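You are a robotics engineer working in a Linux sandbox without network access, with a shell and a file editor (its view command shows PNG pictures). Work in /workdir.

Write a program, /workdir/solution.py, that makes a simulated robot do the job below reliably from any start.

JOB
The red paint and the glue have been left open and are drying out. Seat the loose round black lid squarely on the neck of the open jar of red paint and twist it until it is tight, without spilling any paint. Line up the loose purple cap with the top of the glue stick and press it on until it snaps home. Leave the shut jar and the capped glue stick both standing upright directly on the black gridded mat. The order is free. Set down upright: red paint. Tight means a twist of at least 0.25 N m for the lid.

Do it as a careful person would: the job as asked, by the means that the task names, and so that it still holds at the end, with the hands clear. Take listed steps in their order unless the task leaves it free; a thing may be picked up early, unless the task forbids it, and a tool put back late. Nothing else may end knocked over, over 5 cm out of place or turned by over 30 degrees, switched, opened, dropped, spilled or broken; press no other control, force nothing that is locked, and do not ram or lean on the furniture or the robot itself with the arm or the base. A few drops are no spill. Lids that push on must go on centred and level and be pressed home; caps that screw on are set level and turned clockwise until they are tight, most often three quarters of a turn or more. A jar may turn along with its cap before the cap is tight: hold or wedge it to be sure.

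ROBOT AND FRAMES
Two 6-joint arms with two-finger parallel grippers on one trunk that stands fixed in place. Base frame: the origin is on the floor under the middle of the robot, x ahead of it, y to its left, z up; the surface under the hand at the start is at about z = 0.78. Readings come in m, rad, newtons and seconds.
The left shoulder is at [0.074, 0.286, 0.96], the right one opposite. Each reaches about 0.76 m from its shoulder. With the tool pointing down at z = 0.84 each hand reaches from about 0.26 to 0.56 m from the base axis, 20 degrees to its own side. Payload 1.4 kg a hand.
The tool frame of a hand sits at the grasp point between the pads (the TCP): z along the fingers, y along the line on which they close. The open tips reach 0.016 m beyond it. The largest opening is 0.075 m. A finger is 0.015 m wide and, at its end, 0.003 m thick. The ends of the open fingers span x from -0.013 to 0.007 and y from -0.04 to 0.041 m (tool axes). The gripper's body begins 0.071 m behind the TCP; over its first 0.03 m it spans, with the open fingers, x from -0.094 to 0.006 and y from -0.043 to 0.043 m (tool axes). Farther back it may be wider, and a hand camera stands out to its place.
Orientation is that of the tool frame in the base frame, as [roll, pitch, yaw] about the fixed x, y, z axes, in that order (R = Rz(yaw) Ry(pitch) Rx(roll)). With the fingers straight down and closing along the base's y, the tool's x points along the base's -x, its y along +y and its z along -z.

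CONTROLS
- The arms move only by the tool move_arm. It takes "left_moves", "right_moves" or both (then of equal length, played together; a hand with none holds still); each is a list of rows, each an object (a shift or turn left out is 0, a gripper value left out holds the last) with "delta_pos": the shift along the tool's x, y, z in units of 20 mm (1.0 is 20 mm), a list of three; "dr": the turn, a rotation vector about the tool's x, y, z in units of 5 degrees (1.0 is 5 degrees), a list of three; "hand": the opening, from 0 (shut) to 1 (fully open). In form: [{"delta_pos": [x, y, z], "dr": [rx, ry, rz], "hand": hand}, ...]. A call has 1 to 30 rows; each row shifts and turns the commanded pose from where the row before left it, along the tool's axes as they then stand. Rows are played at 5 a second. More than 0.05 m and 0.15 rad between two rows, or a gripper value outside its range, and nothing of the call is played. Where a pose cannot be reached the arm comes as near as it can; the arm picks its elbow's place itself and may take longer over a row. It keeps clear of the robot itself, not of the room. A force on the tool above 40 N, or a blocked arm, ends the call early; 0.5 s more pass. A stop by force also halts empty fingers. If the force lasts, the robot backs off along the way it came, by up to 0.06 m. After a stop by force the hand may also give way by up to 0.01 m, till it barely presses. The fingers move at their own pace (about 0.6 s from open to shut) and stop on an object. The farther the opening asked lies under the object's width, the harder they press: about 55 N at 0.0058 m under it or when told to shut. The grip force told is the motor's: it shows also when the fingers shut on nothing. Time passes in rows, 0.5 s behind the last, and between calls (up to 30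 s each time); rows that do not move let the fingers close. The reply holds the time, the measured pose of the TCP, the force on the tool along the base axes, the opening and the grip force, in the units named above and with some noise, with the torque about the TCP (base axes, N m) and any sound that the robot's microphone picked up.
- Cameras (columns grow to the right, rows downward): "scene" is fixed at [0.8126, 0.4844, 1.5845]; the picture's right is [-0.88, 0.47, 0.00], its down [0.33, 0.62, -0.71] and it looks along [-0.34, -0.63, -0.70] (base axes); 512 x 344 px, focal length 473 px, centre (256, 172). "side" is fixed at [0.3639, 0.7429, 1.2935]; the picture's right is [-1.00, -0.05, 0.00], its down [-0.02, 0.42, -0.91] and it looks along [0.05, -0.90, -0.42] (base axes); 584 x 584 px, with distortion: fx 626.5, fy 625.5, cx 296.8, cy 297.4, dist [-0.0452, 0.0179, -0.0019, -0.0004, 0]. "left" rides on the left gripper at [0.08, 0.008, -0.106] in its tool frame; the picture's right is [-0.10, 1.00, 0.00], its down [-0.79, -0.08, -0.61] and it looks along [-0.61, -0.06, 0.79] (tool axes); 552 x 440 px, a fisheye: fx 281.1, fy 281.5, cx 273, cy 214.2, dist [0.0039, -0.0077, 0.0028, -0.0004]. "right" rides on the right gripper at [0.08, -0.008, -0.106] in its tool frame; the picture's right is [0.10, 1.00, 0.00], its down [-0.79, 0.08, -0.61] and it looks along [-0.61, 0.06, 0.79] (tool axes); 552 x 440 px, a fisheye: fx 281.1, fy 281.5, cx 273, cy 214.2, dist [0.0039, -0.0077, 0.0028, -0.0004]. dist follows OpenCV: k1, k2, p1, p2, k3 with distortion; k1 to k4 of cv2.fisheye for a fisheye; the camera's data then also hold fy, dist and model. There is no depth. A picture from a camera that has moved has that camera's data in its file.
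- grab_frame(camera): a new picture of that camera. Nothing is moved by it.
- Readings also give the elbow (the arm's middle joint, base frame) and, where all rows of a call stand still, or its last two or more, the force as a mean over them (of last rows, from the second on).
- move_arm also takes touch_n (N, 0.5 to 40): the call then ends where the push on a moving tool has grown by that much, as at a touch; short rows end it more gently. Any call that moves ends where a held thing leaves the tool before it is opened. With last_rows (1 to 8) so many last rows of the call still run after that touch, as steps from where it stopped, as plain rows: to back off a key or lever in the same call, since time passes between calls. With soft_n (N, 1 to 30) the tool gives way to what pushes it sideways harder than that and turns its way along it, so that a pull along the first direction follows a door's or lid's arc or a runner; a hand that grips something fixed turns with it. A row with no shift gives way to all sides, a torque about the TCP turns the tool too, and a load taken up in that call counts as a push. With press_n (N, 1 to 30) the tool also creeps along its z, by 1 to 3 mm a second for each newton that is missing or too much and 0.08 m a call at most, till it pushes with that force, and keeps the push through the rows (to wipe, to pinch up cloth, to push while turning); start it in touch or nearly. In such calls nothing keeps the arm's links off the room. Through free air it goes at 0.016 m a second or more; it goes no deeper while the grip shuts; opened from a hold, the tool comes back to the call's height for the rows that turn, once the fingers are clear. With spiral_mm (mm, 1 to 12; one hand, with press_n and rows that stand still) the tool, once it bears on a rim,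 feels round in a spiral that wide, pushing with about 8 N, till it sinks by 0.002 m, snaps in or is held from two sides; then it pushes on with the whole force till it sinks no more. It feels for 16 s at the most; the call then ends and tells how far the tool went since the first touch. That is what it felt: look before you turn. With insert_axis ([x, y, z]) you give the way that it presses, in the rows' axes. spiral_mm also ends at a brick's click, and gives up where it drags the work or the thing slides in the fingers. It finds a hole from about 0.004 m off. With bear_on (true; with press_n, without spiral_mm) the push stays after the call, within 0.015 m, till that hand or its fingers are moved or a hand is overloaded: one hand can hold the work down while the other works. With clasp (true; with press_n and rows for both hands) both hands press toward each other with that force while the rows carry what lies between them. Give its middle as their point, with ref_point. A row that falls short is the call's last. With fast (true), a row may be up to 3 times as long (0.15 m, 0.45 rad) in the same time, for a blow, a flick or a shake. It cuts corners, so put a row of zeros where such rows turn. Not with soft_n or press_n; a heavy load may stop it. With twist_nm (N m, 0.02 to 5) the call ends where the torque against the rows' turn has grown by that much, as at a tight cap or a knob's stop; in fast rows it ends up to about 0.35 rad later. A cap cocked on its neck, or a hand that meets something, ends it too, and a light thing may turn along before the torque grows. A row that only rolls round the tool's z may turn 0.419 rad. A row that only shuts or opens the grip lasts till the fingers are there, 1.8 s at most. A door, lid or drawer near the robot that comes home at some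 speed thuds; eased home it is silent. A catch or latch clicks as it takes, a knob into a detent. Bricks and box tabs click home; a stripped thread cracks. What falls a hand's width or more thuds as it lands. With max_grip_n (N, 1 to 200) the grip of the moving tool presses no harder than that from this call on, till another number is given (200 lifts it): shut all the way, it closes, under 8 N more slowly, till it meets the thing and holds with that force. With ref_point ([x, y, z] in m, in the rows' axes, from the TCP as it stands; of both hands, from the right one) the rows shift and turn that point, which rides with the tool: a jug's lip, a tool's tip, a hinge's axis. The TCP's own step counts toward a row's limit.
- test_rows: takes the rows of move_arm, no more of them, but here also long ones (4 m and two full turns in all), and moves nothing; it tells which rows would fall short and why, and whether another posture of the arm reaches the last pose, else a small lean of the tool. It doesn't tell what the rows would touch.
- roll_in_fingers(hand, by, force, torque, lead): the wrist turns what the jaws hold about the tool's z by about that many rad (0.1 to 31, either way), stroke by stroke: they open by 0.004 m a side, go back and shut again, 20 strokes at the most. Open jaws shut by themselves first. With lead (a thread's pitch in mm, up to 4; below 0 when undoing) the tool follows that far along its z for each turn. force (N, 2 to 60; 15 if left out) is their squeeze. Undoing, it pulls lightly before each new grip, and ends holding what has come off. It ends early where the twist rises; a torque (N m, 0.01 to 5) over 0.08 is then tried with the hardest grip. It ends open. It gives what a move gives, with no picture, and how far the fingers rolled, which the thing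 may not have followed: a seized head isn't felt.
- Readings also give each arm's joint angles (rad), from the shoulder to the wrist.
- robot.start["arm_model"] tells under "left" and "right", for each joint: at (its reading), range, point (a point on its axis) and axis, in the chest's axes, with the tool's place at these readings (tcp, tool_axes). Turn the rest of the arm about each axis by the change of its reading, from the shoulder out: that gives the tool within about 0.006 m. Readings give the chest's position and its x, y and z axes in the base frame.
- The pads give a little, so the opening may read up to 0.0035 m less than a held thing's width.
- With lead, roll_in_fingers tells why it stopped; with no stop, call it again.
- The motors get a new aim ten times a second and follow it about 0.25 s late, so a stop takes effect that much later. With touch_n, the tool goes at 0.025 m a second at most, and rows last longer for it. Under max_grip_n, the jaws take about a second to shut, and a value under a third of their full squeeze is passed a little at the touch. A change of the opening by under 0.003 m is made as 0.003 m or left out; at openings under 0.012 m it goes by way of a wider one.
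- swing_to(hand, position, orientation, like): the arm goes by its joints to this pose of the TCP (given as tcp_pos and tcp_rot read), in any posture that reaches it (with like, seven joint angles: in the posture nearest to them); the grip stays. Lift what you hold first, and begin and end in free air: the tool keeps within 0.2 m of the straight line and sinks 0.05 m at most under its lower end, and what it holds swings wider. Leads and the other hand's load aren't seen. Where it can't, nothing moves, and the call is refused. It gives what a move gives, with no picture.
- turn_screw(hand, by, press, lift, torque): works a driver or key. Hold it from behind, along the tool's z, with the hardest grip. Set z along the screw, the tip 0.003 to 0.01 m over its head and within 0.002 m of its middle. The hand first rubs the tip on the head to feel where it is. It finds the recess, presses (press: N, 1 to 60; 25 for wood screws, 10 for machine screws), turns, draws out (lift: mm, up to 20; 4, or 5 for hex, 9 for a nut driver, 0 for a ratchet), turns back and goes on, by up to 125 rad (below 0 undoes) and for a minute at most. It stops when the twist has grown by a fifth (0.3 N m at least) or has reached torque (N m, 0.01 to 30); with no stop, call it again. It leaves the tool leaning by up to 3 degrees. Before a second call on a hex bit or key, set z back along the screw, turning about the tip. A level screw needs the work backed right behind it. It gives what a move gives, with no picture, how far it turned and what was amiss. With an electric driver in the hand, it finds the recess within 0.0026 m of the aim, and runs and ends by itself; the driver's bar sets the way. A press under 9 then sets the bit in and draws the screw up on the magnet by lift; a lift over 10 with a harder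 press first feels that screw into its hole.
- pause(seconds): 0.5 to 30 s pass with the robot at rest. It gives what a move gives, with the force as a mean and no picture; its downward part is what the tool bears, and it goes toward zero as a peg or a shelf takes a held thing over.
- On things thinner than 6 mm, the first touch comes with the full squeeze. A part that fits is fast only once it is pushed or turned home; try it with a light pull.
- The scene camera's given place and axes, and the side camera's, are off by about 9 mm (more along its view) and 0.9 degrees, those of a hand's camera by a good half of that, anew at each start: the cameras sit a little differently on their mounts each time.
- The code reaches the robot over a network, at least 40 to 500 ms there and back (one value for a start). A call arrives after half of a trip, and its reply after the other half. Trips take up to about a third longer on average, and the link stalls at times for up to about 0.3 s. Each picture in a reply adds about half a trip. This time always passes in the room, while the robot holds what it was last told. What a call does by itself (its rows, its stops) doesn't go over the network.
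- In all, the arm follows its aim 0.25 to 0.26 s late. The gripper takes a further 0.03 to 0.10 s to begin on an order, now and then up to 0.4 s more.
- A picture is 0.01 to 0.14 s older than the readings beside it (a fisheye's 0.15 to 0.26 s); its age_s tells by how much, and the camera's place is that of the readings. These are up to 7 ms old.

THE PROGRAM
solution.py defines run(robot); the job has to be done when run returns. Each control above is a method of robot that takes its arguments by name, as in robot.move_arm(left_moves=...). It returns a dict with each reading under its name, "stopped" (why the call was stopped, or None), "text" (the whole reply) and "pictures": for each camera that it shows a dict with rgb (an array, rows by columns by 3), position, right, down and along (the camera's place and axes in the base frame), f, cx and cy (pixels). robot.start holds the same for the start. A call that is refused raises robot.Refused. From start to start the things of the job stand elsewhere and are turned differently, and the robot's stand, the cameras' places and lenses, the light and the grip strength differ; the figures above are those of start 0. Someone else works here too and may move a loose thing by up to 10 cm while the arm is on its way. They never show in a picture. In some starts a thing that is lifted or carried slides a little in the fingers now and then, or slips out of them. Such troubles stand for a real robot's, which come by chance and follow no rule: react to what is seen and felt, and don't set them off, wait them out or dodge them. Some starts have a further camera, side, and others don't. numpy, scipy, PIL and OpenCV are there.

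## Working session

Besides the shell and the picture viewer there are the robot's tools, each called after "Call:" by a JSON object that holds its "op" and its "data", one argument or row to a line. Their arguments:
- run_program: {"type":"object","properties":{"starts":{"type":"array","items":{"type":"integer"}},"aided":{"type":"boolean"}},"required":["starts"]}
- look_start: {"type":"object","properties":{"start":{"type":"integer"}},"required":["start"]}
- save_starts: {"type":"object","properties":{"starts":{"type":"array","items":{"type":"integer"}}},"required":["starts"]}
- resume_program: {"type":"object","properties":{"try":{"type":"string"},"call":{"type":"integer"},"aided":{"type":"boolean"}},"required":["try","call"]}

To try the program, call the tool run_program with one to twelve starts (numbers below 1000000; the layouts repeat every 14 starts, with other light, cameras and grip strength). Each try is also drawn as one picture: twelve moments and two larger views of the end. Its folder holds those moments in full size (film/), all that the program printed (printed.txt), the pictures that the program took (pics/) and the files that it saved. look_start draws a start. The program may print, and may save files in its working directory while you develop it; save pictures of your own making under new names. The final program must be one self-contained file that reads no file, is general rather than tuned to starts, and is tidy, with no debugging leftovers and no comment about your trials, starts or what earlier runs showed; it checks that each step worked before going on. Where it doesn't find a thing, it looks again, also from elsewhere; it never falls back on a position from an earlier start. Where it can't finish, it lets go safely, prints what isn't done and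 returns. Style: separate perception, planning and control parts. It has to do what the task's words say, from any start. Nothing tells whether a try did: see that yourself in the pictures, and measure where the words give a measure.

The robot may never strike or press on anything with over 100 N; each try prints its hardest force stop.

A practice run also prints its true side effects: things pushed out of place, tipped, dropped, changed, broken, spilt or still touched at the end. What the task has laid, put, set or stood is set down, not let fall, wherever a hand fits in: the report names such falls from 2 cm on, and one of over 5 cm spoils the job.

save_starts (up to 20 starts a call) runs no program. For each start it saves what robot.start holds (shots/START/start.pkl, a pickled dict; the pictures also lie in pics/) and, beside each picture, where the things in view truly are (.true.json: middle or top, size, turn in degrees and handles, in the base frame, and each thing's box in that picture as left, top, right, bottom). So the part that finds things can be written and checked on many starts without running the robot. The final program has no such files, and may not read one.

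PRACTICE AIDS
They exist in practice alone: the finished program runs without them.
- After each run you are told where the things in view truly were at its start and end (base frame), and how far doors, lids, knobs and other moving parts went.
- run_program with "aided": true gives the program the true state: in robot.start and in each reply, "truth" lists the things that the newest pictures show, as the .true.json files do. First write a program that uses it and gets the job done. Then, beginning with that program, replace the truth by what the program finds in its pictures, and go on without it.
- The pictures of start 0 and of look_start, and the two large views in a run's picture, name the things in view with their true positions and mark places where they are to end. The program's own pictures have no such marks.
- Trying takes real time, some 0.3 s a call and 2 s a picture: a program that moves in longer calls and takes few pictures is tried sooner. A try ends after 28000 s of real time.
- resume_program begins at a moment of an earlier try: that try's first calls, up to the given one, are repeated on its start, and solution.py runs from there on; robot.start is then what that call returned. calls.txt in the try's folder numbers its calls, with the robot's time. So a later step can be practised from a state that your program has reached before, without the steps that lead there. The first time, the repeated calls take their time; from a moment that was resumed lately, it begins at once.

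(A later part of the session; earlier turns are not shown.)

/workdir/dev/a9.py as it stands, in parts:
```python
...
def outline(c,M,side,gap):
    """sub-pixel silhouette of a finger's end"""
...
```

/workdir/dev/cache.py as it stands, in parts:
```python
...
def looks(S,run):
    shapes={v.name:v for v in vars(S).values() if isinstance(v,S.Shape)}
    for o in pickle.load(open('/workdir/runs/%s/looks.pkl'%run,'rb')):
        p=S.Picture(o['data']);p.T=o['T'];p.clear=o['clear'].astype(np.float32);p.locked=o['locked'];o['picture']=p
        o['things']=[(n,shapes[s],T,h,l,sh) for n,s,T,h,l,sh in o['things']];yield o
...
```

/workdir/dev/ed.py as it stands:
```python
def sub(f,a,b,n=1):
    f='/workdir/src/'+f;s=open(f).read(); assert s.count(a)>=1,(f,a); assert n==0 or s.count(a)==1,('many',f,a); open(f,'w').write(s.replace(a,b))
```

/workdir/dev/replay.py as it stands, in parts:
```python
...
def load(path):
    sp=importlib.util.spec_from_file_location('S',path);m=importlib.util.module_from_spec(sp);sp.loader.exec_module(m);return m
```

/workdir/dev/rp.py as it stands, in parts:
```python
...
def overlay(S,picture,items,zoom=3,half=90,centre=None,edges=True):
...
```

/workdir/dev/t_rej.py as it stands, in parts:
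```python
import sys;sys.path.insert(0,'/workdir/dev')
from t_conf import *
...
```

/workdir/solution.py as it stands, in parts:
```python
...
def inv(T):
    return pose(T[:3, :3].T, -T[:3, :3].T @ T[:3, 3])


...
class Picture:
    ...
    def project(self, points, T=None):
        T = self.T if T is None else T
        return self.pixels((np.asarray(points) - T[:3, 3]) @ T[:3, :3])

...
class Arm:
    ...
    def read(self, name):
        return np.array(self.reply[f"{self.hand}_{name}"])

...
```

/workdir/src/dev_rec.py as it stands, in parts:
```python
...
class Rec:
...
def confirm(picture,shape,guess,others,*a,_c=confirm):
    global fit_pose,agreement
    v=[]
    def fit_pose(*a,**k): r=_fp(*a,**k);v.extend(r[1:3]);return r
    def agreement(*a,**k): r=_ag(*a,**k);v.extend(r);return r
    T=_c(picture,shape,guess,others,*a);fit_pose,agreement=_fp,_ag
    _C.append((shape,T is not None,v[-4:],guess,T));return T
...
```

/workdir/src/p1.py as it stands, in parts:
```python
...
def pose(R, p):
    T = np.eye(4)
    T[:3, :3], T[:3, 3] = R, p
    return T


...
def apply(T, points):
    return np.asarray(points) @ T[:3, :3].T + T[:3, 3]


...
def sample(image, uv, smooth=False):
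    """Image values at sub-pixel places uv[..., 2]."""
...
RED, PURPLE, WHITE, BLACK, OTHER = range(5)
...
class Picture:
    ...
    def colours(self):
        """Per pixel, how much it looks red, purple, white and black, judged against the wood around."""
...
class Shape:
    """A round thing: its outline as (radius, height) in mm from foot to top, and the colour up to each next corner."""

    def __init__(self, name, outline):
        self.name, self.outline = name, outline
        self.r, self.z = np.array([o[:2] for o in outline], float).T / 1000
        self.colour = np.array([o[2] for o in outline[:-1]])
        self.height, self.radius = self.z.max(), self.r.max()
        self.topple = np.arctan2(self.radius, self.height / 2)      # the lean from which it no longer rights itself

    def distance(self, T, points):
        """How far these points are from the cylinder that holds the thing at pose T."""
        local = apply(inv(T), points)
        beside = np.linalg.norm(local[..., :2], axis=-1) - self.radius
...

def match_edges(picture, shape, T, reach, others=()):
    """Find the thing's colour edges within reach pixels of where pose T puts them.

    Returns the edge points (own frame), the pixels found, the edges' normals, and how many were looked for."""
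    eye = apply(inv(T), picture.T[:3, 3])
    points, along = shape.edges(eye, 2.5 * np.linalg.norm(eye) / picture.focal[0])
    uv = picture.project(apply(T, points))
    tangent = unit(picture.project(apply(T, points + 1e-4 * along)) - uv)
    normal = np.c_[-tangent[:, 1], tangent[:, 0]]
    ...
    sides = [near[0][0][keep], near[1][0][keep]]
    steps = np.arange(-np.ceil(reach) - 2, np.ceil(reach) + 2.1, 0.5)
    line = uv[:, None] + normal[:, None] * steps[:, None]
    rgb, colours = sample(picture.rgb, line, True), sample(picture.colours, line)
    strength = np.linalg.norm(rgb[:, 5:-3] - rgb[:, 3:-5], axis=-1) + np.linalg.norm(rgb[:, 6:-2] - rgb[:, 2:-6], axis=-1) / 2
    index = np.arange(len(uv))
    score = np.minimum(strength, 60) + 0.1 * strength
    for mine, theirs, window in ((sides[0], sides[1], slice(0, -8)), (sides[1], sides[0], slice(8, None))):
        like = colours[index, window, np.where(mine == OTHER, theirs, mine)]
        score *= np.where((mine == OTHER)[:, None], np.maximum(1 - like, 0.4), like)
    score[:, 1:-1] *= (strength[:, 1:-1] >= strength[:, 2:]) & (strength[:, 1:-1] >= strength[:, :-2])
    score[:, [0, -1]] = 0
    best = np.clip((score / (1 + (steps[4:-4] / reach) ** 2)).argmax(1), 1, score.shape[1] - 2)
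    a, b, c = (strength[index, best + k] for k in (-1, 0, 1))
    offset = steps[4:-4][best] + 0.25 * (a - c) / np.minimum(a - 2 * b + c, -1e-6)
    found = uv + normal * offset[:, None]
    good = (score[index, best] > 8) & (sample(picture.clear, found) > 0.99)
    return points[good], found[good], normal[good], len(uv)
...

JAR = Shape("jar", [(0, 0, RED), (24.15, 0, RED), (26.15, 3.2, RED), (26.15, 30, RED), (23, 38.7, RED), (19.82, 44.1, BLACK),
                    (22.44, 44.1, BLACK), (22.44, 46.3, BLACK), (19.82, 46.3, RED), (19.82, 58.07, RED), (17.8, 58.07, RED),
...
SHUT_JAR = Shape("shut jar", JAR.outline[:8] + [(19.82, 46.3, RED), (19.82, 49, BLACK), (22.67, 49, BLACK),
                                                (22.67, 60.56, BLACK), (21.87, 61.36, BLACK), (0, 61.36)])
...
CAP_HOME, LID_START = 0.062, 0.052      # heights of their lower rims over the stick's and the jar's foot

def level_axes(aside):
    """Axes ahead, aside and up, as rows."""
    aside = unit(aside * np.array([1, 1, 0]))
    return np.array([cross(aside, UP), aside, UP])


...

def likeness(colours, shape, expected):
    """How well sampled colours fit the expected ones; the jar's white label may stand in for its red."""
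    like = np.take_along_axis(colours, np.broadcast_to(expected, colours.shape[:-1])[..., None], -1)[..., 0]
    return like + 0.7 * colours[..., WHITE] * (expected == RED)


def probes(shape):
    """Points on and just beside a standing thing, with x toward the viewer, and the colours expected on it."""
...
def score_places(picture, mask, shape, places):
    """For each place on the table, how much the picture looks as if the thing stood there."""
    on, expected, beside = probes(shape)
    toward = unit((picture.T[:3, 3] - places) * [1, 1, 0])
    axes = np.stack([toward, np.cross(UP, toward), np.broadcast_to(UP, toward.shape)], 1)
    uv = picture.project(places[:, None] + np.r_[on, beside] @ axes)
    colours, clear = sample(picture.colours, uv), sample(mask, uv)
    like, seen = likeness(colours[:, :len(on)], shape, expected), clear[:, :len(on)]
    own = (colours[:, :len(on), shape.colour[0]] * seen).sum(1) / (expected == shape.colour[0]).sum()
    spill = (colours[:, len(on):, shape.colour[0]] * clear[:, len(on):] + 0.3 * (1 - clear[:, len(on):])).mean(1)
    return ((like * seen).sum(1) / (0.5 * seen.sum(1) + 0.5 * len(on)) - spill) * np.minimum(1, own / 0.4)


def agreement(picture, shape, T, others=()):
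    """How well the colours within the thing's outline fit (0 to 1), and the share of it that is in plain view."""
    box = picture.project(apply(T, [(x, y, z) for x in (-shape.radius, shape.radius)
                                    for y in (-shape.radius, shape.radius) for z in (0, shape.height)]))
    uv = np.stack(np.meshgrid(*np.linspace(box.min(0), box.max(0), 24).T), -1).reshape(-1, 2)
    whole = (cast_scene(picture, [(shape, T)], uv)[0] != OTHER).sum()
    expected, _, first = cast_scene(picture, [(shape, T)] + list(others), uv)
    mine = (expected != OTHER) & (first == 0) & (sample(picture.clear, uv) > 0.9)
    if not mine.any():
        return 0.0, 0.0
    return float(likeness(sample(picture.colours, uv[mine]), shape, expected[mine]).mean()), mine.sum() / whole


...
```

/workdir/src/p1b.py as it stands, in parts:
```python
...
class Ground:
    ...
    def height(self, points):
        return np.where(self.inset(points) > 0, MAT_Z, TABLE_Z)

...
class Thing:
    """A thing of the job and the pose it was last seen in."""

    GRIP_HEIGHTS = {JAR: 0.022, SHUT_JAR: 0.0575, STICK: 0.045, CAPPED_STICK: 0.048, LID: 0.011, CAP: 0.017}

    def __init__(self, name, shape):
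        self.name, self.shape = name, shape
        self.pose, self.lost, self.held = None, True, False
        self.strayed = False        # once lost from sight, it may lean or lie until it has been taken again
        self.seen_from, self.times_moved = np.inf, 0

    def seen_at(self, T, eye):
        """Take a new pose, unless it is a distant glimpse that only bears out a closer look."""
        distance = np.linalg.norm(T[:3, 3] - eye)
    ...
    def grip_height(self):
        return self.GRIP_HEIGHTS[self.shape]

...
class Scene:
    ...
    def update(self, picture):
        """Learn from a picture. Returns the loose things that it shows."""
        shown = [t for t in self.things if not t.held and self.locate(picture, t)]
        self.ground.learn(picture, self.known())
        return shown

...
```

View /workdir/pics/z.png

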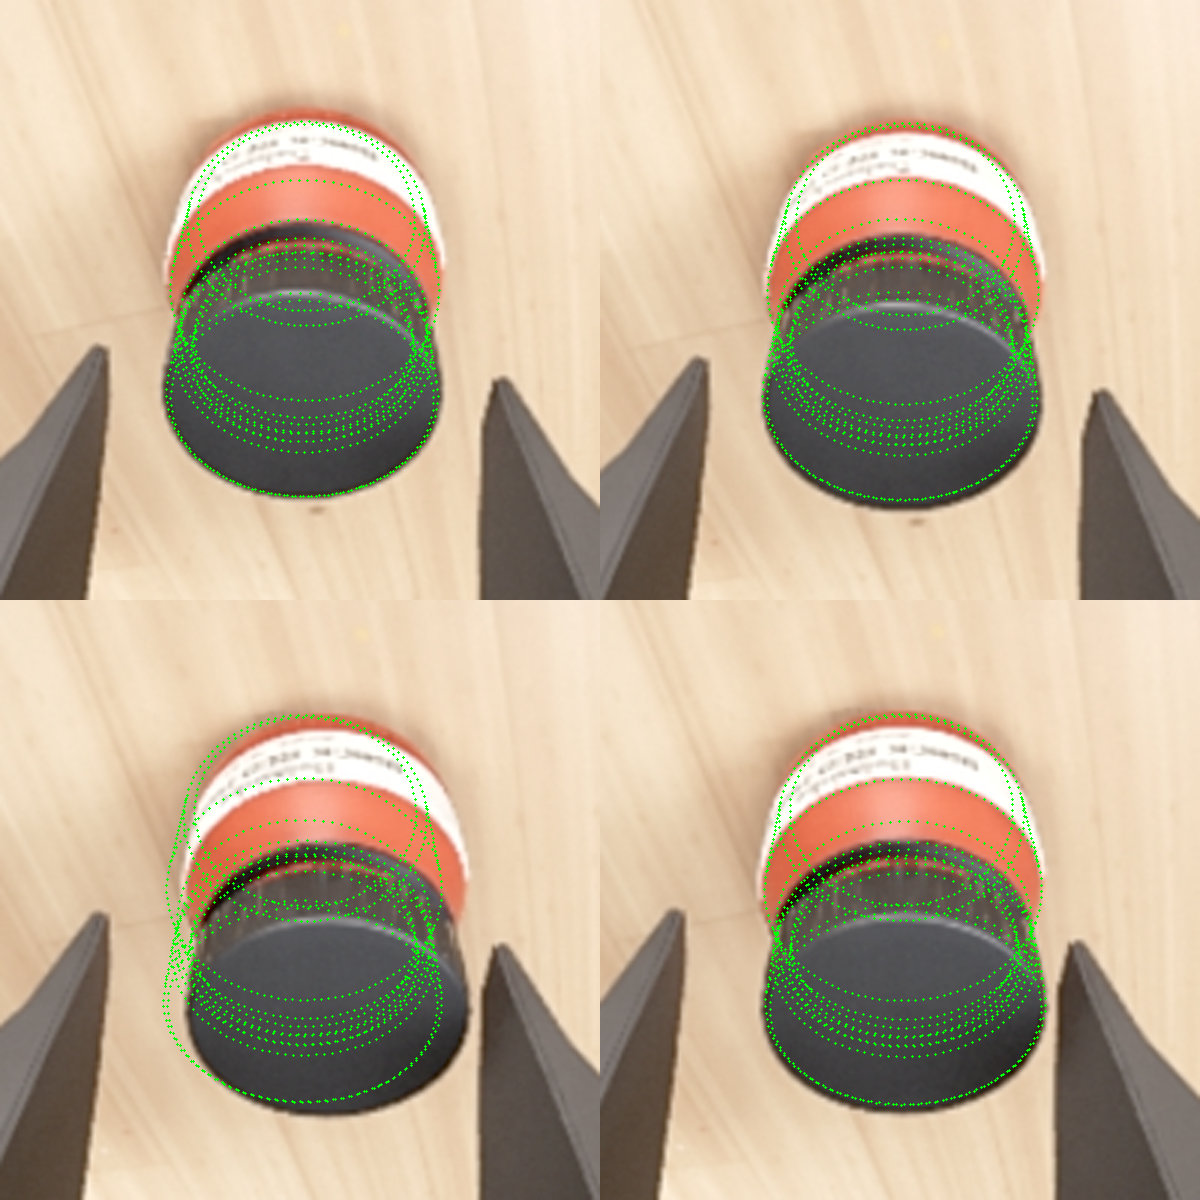

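```bash
cd /workdir && cat > dev/t_conf.py <<'E'
import sys;sys.path.insert(0,'/workdir/dev')
from cache import *
from multiprocessing import Pool
import glob
TN={'paint jar':'brick red paint jar','glue stick':'glue stick','lid':'lid','cap':'glue stick cap'};H={'paint jar':.029,'glue stick':.0398,'lid':.0064,'cap':.0128}
def truthpos(S,o,name):
    th={t['name']:t for t in o['truth'] or []};m=[t for t in o['start_truth'] if t['name']=='glass craft mat']
    if TN[name] not in th or not m: return None
    tr=th[TN[name]];return S.apply(o['mat'],np.array(tr['centre'])-np.r_[m[0].get('centre',m[0].get('top'))[:2],S.MAT_Z]),tr.get('tilt') or 0
def work(a):
    run,opts=a;S=load('/workdir/solution.py');vars(S).update(opts);out=[];rng=np.random.default_rng(0)
    for o in looks(S,run):
        o['picture'].doubt=np.diag([.0002**2]*3+[.001**2]*3)*(1 if o['locked'] else 9)
        for n,shape,T,held,lost,sh in o['things']:
            t=truthpos(S,o,n)
            if held or t is None or t[1]>1 or t[0][2]-H[n]>.79: continue
            if shape.name=='shut jar' and hasattr(S,'lidded_jar'):
                l=truthpos(S,o,'lid')
                if l is not None: shape=S.lidded_jar(float(np.clip(l[0][2]-t[0][2]+.029-.0064,.049,.052)))
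            foot=t[0]-[0,0,H[n]];foot[2]=S.MAT_Z if foot[2]>.783 else S.TABLE_Z
            others=[(s,TT) for nn,s,TT,h,l,_ in o['things'] if nn!=n and not l]
            g=S.pose(np.eye(3),foot+np.r_[rng.normal(0,.002,2),0]);col,vis=S.agreement(o['picture'],shape,S.pose(np.eye(3),foot),others)
            if vis<.6: continue
            R=S.confirm(o['picture'],shape,g,others,True,True);N=S.confirm(o['picture'],shape,g,others,False,True)
            out.append((shape.name,run,o['n'],R is not None,N is not None,np.nan if R is None else 1e3*np.linalg.norm((S.apply(R.pose,[0,0,H[n]])-t[0])[:2]),np.linalg.norm(foot-o['T'][:3,3])))
    return out
if __name__=='__main__':
    runs=[r.split('/')[-2] for r in glob.glob('/workdir/runs/02[1-9]*/looks.pkl')]
    for opts in eval(sys.argv[1]):
        out=sum(Pool().map(work,[(r,opts) for r in runs]),[]);print(opts)
        for s in sorted({o[0] for o in out}):
            for nm,f in (('near',lambda d:d<.22),('far',lambda d:d>=.22)):
                x=[o for o in out if o[0]==s and f(o[6])];e=np.array([o[5] for o in x])
                if x: print('  %-13s %-4s n %3d ok %.2f new %.2f err med %.2f p90 %.2f max %.1f'%(s,nm,len(x),np.mean([o[3] for o in x]),np.mean([o[4] for o in x]),np.nanmedian(e),np.nanpercentile(e,90),np.nanmax(e)))
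E
sed -i 's/^DROP=.*/DROP=[]/' src/dev_rec.py; ./mk.sh; time python3 dev/t_conf.py '[{}]'
cat > /tmp/e.py <<'E'
import sys;sys.path.insert(0,'/workdir/dev')
from ed import sub
sub('p1.py','''        like = colours[index, window, np.where(mine == OTHER, theirs, mine)]
''','''        like = likeness(colours[:, window], np.where(mine == OTHER, theirs, mine)[:, None])
''')
sub('p1.py','''def likeness(colours, shape, expected):
    """How well sampled colours fit the expected ones; the jar's white label may stand in for its red."""
    like = np.take_along_axis(colours, np.broadcast_to(expected, colours.shape[:-1])[..., None], -1)[..., 0]
    return like + 0.7 * colours[..., WHITE] * (expected == RED)


''','')
sub('p1.py','''def match_edges(''','''def likeness(colours, expected):
    """How well sampled colours fit the expected ones; the jar's white label may stand in for its red."""
    like = np.take_along_axis(colours, np.broadcast_to(expected, colours.shape[:-1])[..., None], -1)[..., 0]
    return like + 0.7 * colours[..., WHITE] * (expected == RED)


def match_edges(''')
sub('p1.py','likeness(colours[:, :len(on)], shape, expected)','likeness(colours[:, :len(on)], expected)')
sub('p1.py','likeness(sample(picture.colours, uv[mine]), shape, expected[mine])','likeness(sample(picture.colours, uv[mine]), expected[mine])')
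sub('p1.py','''    """A round thing: its outline as (radius, height) in mm from foot to top, and the colour up to each next corner."""

    def __init__(self, name, outline):
        self.name, self.outline = name, outline
''','''    """A round thing: the height at which it is gripped, and its outline from foot to top.

    Each corner of the outline has a radius and a height in mm, and the colour up to the next one."""

    def __init__(self, name, grip_mm, outline):
        self.name, self.grip_height, self.outline = name, grip_mm / 1000, outline
''')
s=open('/workdir/src/p1.py').read()
a=s.index('JAR = Shape("jar"');b=s.index('def level_axes')
s=s[:a]+'''CAP_HOME, LID_START, LID_HOME = 0.062, 0.052, 0.049     # heights of their lower rims over the stick's and the jar's foot
JAR = Shape("jar", 22, [(0, 0, RED), (24.15, 0, RED), (26.15, 3.2, RED), (26.15, 30, RED), (23, 38.7, RED),
                        (19.82, 44.1, BLACK), (22.44, 44.1, BLACK), (22.44, 46.3, BLACK), (19.82, 46.3, RED),
                        (19.82, 58.07, RED), (17.8, 58.07, RED), (17.8, 30, RED), (0, 30, RED)])
STICK = Shape("glue stick", 45, [(0, 0, PURPLE), (11.6, 0, PURPLE), (11.6, 15, WHITE), (11.6, 55.9, PURPLE),
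                                 (11.6, 61.1, PURPLE), (9.71, 61.1, PURPLE), (9.71, 71.5, PURPLE), (8.59, 71.5, WHITE),
                                 (8.59, 78.7, WHITE), (0, 78.7, WHITE)])
CAP = Shape("cap", 17, [(0, 0, PURPLE), (11.36, 0, PURPLE), (11.36, 25.4, PURPLE), (0, 25.4, PURPLE)])
LID = Shape("lid", 11, [(0, 0, BLACK), (22.67, 0, BLACK), (22.67, 11.56, BLACK), (21.87, 12.36, BLACK), (0, 12.36, BLACK)])
CAPPED_STICK = Shape("capped stick", 48, STICK.outline[:4] + [(11.36, 87.4, PURPLE), (0, 87.4, PURPLE)])
PURPLE_MIDDLE = {CAP: 0.0127, STICK: 0.0637, CAPPED_STICK: 0.0716}     # of the part that shows best when they lie


def lidded_jar(height):
    """The jar with its lid's rim at this height."""
    lid = [(r, z + 1000 * height, colour) for r, z, colour in LID.outline[1:]]
    return Shape("shut jar", 57.5, JAR.outline[:9] + [(19.82, 1000 * height, BLACK)] + lid)


'''+s[b:]
open('/workdir/src/p1.py','w').write(s)
sub('p1b.py','''    GRIP_HEIGHTS = {JAR: 0.022, SHUT_JAR: 0.0575, STICK: 0.045, CAPPED_STICK: 0.048, LID: 0.011, CAP: 0.017}

''','')
sub('p1b.py','return self.GRIP_HEIGHTS[self.shape]','return self.shape.grip_height')
E
python3 /tmp/e.py; sed -i "s/shapes={v.name:v for v in vars(S).values() if isinstance(v,S.Shape)}/shapes={v.name:v for v in vars(S).values() if isinstance(v,S.Shape)};shapes.setdefault('shut jar',S.lidded_jar(.049) if hasattr(S,'lidded_jar') else None)/" dev/cache.py; ./mk.sh;  python3 dev/t_conf.py '[{}]'
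```

```text
{}
  cap           near n  49 ok 1.00 new 1.00 err med 0.52 p90 1.23 max 1.6
  cap           far  n  66 ok 0.91 new 0.77 err med 0.27 p90 0.63 max 1.2
  capped stick  near n  60 ok 1.00 new 1.00 err med 0.63 p90 0.89 max 1.1
  capped stick  far  n 197 ok 0.97 new 0.94 err med 1.27 p90 2.49 max 6.2
  glue stick    near n 157 ok 1.00 new 0.99 err med 0.48 p90 1.21 max 3.1
  glue stick    far  n 164 ok 1.00 new 0.95 err med 0.57 p90 1.08 max 2.0
  jar           near n  87 ok 1.00 new 0.90 err med 0.95 p90 3.97 max 6.2
  jar           far  n 413 ok 1.00 new 0.97 err med 0.85 p90 2.63 max 5.3
  lid           near n  66 ok 1.00 new 1.00 err med 0.84 p90 1.19 max 1.4
  lid           far  n 326 ok 0.99 new 0.98 err med 0.98 p90 1.79 max 5.5
  shut jar      near n 182 ok 0.96 new 0.70 err med 1.00 p90 3.62 max 6.5
  shut jar      far  n  68 ok 0.96 new 0.84 err med 0.80 p90 2.31 max 3.6
{}
  cap           near n  49 ok 1.00 new 1.00 err med 0.52 p90 1.23 max 1.6
  cap           far  n  66 ok 0.91 new 0.77 err med 0.27 p90 0.63 max 1.2
  capped stick  near n  60 ok 1.00 new 1.00 err med 0.63 p90 0.89 max 1.1
  capped stick  far  n 197 ok 0.97 new 0.94 err med 1.27 p90 2.49 max 6.2
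  glue stick    near n 157 ok 1.00 new 0.99 err med 0.48 p90 1.21 max 3.1
  glue stick    far  n 164 ok 1.00 new 0.95 err med 0.57 p90 1.08 max 2.0
  jar           near n  87 ok 1.00 new 0.92 err med 0.96 p90 3.96 max 6.0
  jar           far  n 413 ok 1.00 new 0.99 err med 0.87 p90 2.71 max 8.2
  lid           near n  66 ok 1.00 new 1.00 err med 0.84 p90 1.19 max 1.4
  lid           far  n 326 ok 0.99 new 0.98 err med 0.98 p90 1.79 max 5.5
  shut jar      near n 182 ok 0.99 new 0.86 err med 0.82 p90 1.76 max 6.6
  shut jar      far  n  68 ok 1.00 new 1.00 err med 0.63 p90 1.30 max 3.4
real	1m52.561s
user	3m19.760s
sys	0m4.187s
```

```bash
cd /workdir && cat > dev/t_bad.py <<'E'
import sys;sys.path.insert(0,'/workdir/dev')
from t_conf import *
def work2(run):
    S=load('/workdir/solution.py');out=[];rng=np.random.default_rng(0)
    for o in looks(S,run):
        p=o['picture'];p.doubt=np.diag([.0002**2]*3+[.001**2]*3)*(1 if o['locked'] else 9)
        n,shape,T,held,lost,sh=o['things'][0]
        t=truthpos(S,o,n)
        if held or t is None or t[1]>1 or t[0][2]-H[n]>.79 or shape.name!=sys.argv[1]: continue
        if shape.name=='shut jar':
            l=truthpos(S,o,'lid')
            if l is not None: shape=S.lidded_jar(float(np.clip(l[0][2]-t[0][2]+.029-.0064,.049,.052)))
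        foot=t[0]-[0,0,H[n]];foot[2]=S.MAT_Z if foot[2]>.783 else S.TABLE_Z
        if np.linalg.norm(foot-o['T'][:3,3])>.22: continue
        others=[(s,TT) for nn,s,TT,h,l,_ in o['things'] if nn!=n and not l]
        TT=S.pose(np.eye(3),foot)
        if S.agreement(p,shape,TT,others)[1]<.3: continue
        g=S.pose(np.eye(3),foot+np.r_[rng.normal(0,.002,2),0]);R=S.confirm(p,shape,g,others,True,True)
        e=99 if R is None else 1e3*np.linalg.norm((S.apply(R.pose,[0,0,H[n]])-t[0])[:2])
        im=None
        if e>2.2:
            im=overlay(S,p,[(shape,TT if R is None else R.pose)],zoom=2,half=100)
            cv2.putText(im,'%s %d e%.1f run %.1f'%(run[-7:],o['n'],e,1e3*np.linalg.norm((T[:3,3]-foot)[:2])),(5,15),0,.5,(255,0,0),2)
        out.append((e,im))
    return out
if __name__=='__main__':
    runs=[r.split('/')[-2] for r in glob.glob('/workdir/runs/02[1-9]*/looks.pkl')]
    out=sum(Pool().map(work2,runs),[]);e=np.array([o[0] for o in out]);print(len(e),np.percentile(e,[50,80,90,95]).round(2),(e>2.2).sum(),(e>90).sum())
    ims=[o[1] for o in sorted(out,key=lambda o:-o[0]) if o[1] is not None][:12];ims+=[np.zeros((400,400,3),np.uint8)]*(-len(ims)%4)
    if ims: cv2.imwrite('/workdir/pics/z.png',np.vstack([np.hstack(ims[i:i+4]) for i in range(0,len(ims),4)]))
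E
python3 dev/t_bad.py jar
```

```text
120 [0.78 1.87 3.46 4.1 ] 14 0
```

View /workdir/pics/z.png

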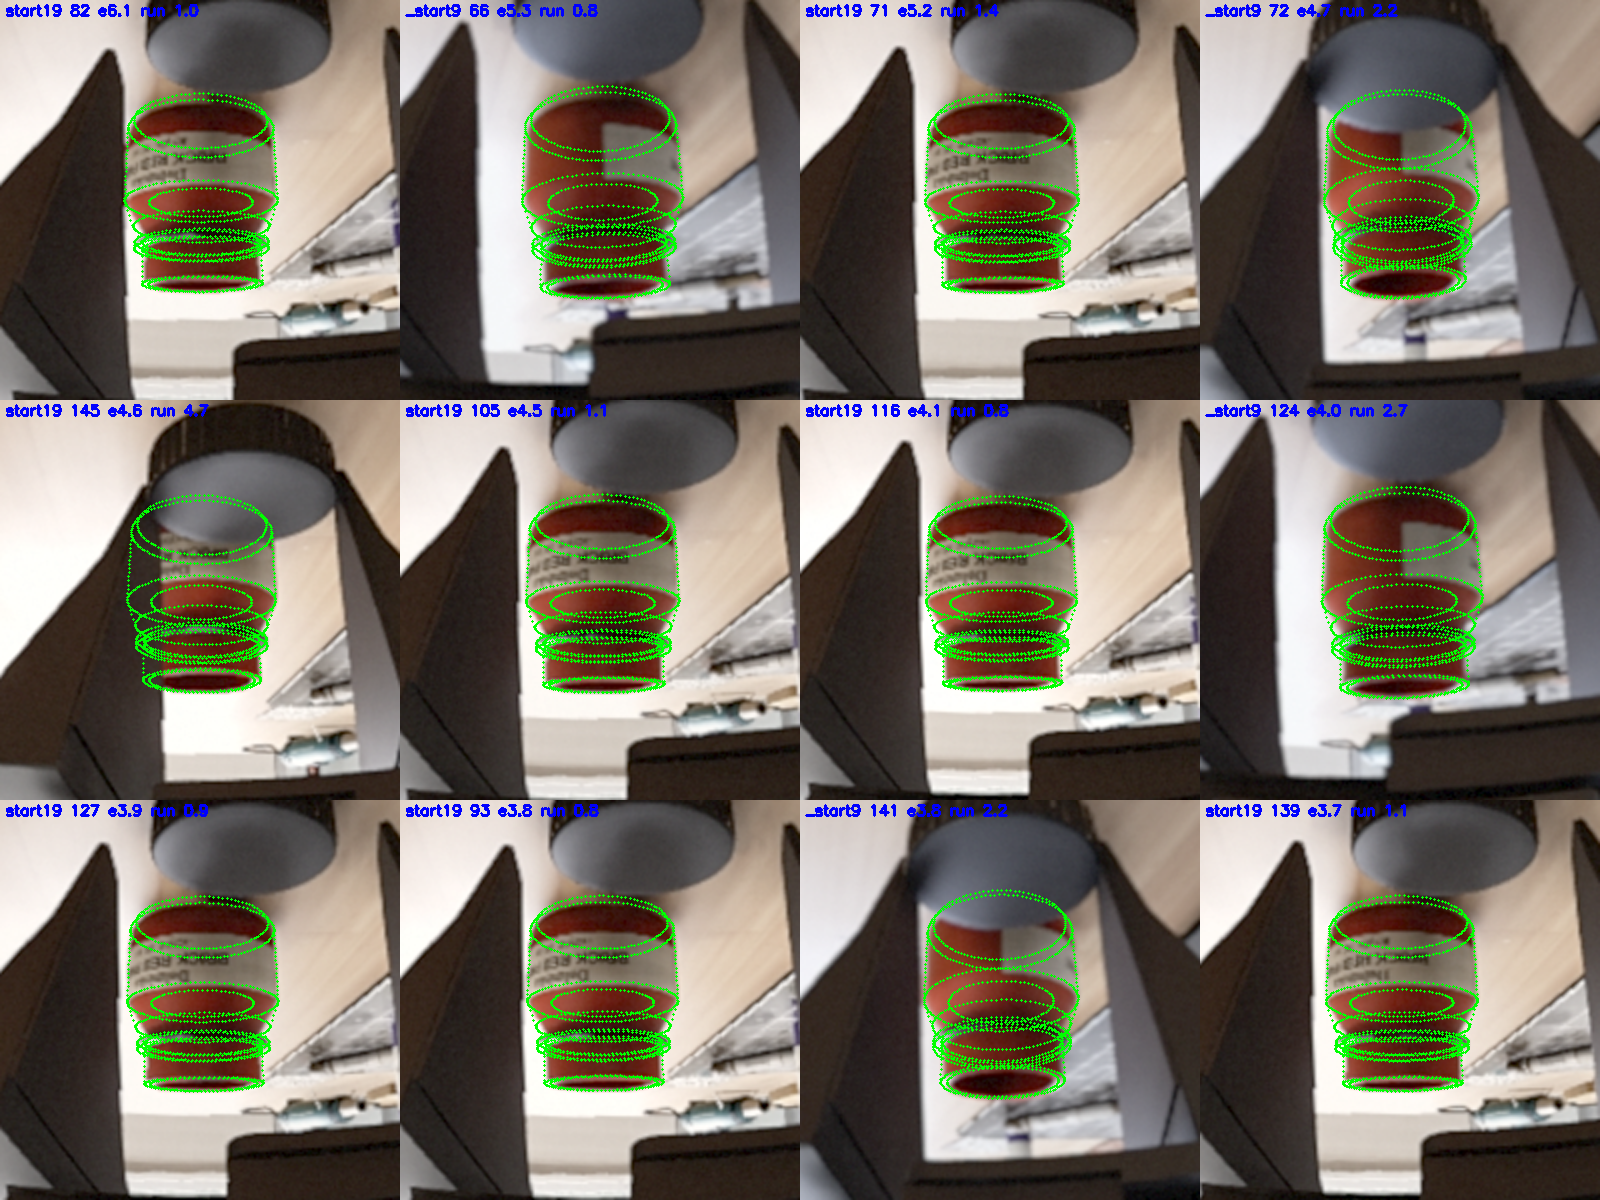

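```bash
cd /workdir && cat > dev/t_hol.py <<'E'
import sys;sys.path.insert(0,'/workdir/dev')
from t_conf import *
def stat(S,p,shape,T):
    eye=S.apply(S.inv(T),p.T[:3,3]);a=np.arctan2(eye[1],eye[0])+np.linspace(-.7,.7,9)
    way=np.c_[np.cos(a),np.sin(a),0*a]*shape.radius;top=S.UP*shape.height
    g=lambda pts:S.sample(p.gray,p.project(S.apply(T,pts)))
    inner=np.median(g(top-way*np.array([.3,.45,.6])[:,None,None]));mid=np.median(g(top+way*np.array([-.2,0,.3])[:,None,None]))
    wall=np.median(g(way+top*np.array([.4,.6,.8])[:,None,None]))
    rim=np.median(g(top+way*np.linspace(.75,1.0,6)[:,None,None]).max(0))
    return inner,mid,wall,rim
def work2(run):
    S=load('/workdir/solution.py');out=[]
    for o in looks(S,run):
        p=o['picture'];p.doubt=np.diag([.0002**2]*3+[.001**2]*3)*(1 if o['locked'] else 9)
        for n,shape,T,held,lost,sh in o['things']:
            t=truthpos(S,o,n)
            if n not in('cap','lid') or held or t is None or 1<t[1]<179 or t[0][2]>.805 or not sh: continue
            others=[(s,TT) for nn,s,TT,h,l,_ in o['things'] if nn!=n and not l]
            d=p.T[:3,3]-T[:3,3];D=np.linalg.norm(d)
            out.append((n,t[1]>90,D,(d[2]-shape.height)/D,S.agreement(p,shape,T,others)[1])+stat(S,p,shape,T)+(run,o['n']))
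    return out
if __name__=='__main__':
    runs=[r.split('/')[-2] for r in glob.glob('/workdir/runs/02[1-9]*/looks.pkl')]
    out=sum(Pool().map(work2,runs),[]);pickle.dump(out,open('/tmp/hol.pkl','wb'))
    for n in('cap','lid'):
      for inv in(False,True):
        for lo,hi in((0,.2),(.2,.32)):
            x=np.array([o[2:9] for o in out if o[0]==n and o[1]==inv and lo<o[2]<hi and o[3]>.4 and o[4]>.9])
            if len(x): print(n,inv,hi,len(x),'in/wall',np.percentile(x[:,3]/x[:,5],[0,5,50,95,100]).round(2),'in/rim',np.percentile(x[:,3]/x[:,6],[0,5,50,95,100]).round(2),'mid/rim',np.percentile(x[:,4]/x[:,6],[0,5,50,95,100]).round(2))
E
python3 dev/t_hol.py
```

```text
cap False 0.2 40 in/wall [0.71 0.77 1.62 2.47 2.54] in/rim [0.35 0.37 0.74 1.   1.1 ] mid/rim [0.41 0.42 0.75 1.   1.06]
cap False 0.32 47 in/wall [0.78 0.89 1.91 2.53 2.72] in/rim [0.66 0.77 0.96 1.01 1.04] mid/rim [0.68 0.77 0.96 1.02 1.03]
cap True 0.2 6 in/wall [0.13 0.13 0.15 0.62 0.77] in/rim [0.05 0.06 0.11 0.14 0.14] mid/rim [0.06 0.07 0.11 0.12 0.12]
cap True 0.32 7 in/wall [0.07 0.08 0.15 0.16 0.16] in/rim [0.04 0.04 0.11 0.13 0.13] mid/rim [0.02 0.03 0.09 0.1  0.11]
lid False 0.2 50 in/wall [1.28 1.52 4.08 7.83 9.51] in/rim [0.48 0.57 0.8  0.94 0.97] mid/rim [0.42 0.53 0.81 0.95 0.99]
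lid False 0.32 53 in/wall [0.58 0.64 2.3  5.29 8.58] in/rim [0.45 0.59 0.88 0.99 1.04] mid/rim [0.48 0.6  0.88 0.98 1.01]
lid True 0.2 2 in/wall [0.2  0.2  0.29 0.37 0.38] in/rim [0.06 0.06 0.07 0.09 0.09] mid/rim [0.18 0.2  0.36 0.53 0.55]
lid True 0.32 1 in/wall [0.96 0.96 0.96 0.96 0.96] in/rim [0.67 0.67 0.67 0.67 0.67] mid/rim [0.81 0.81 0.81 0.81 0.81]
```

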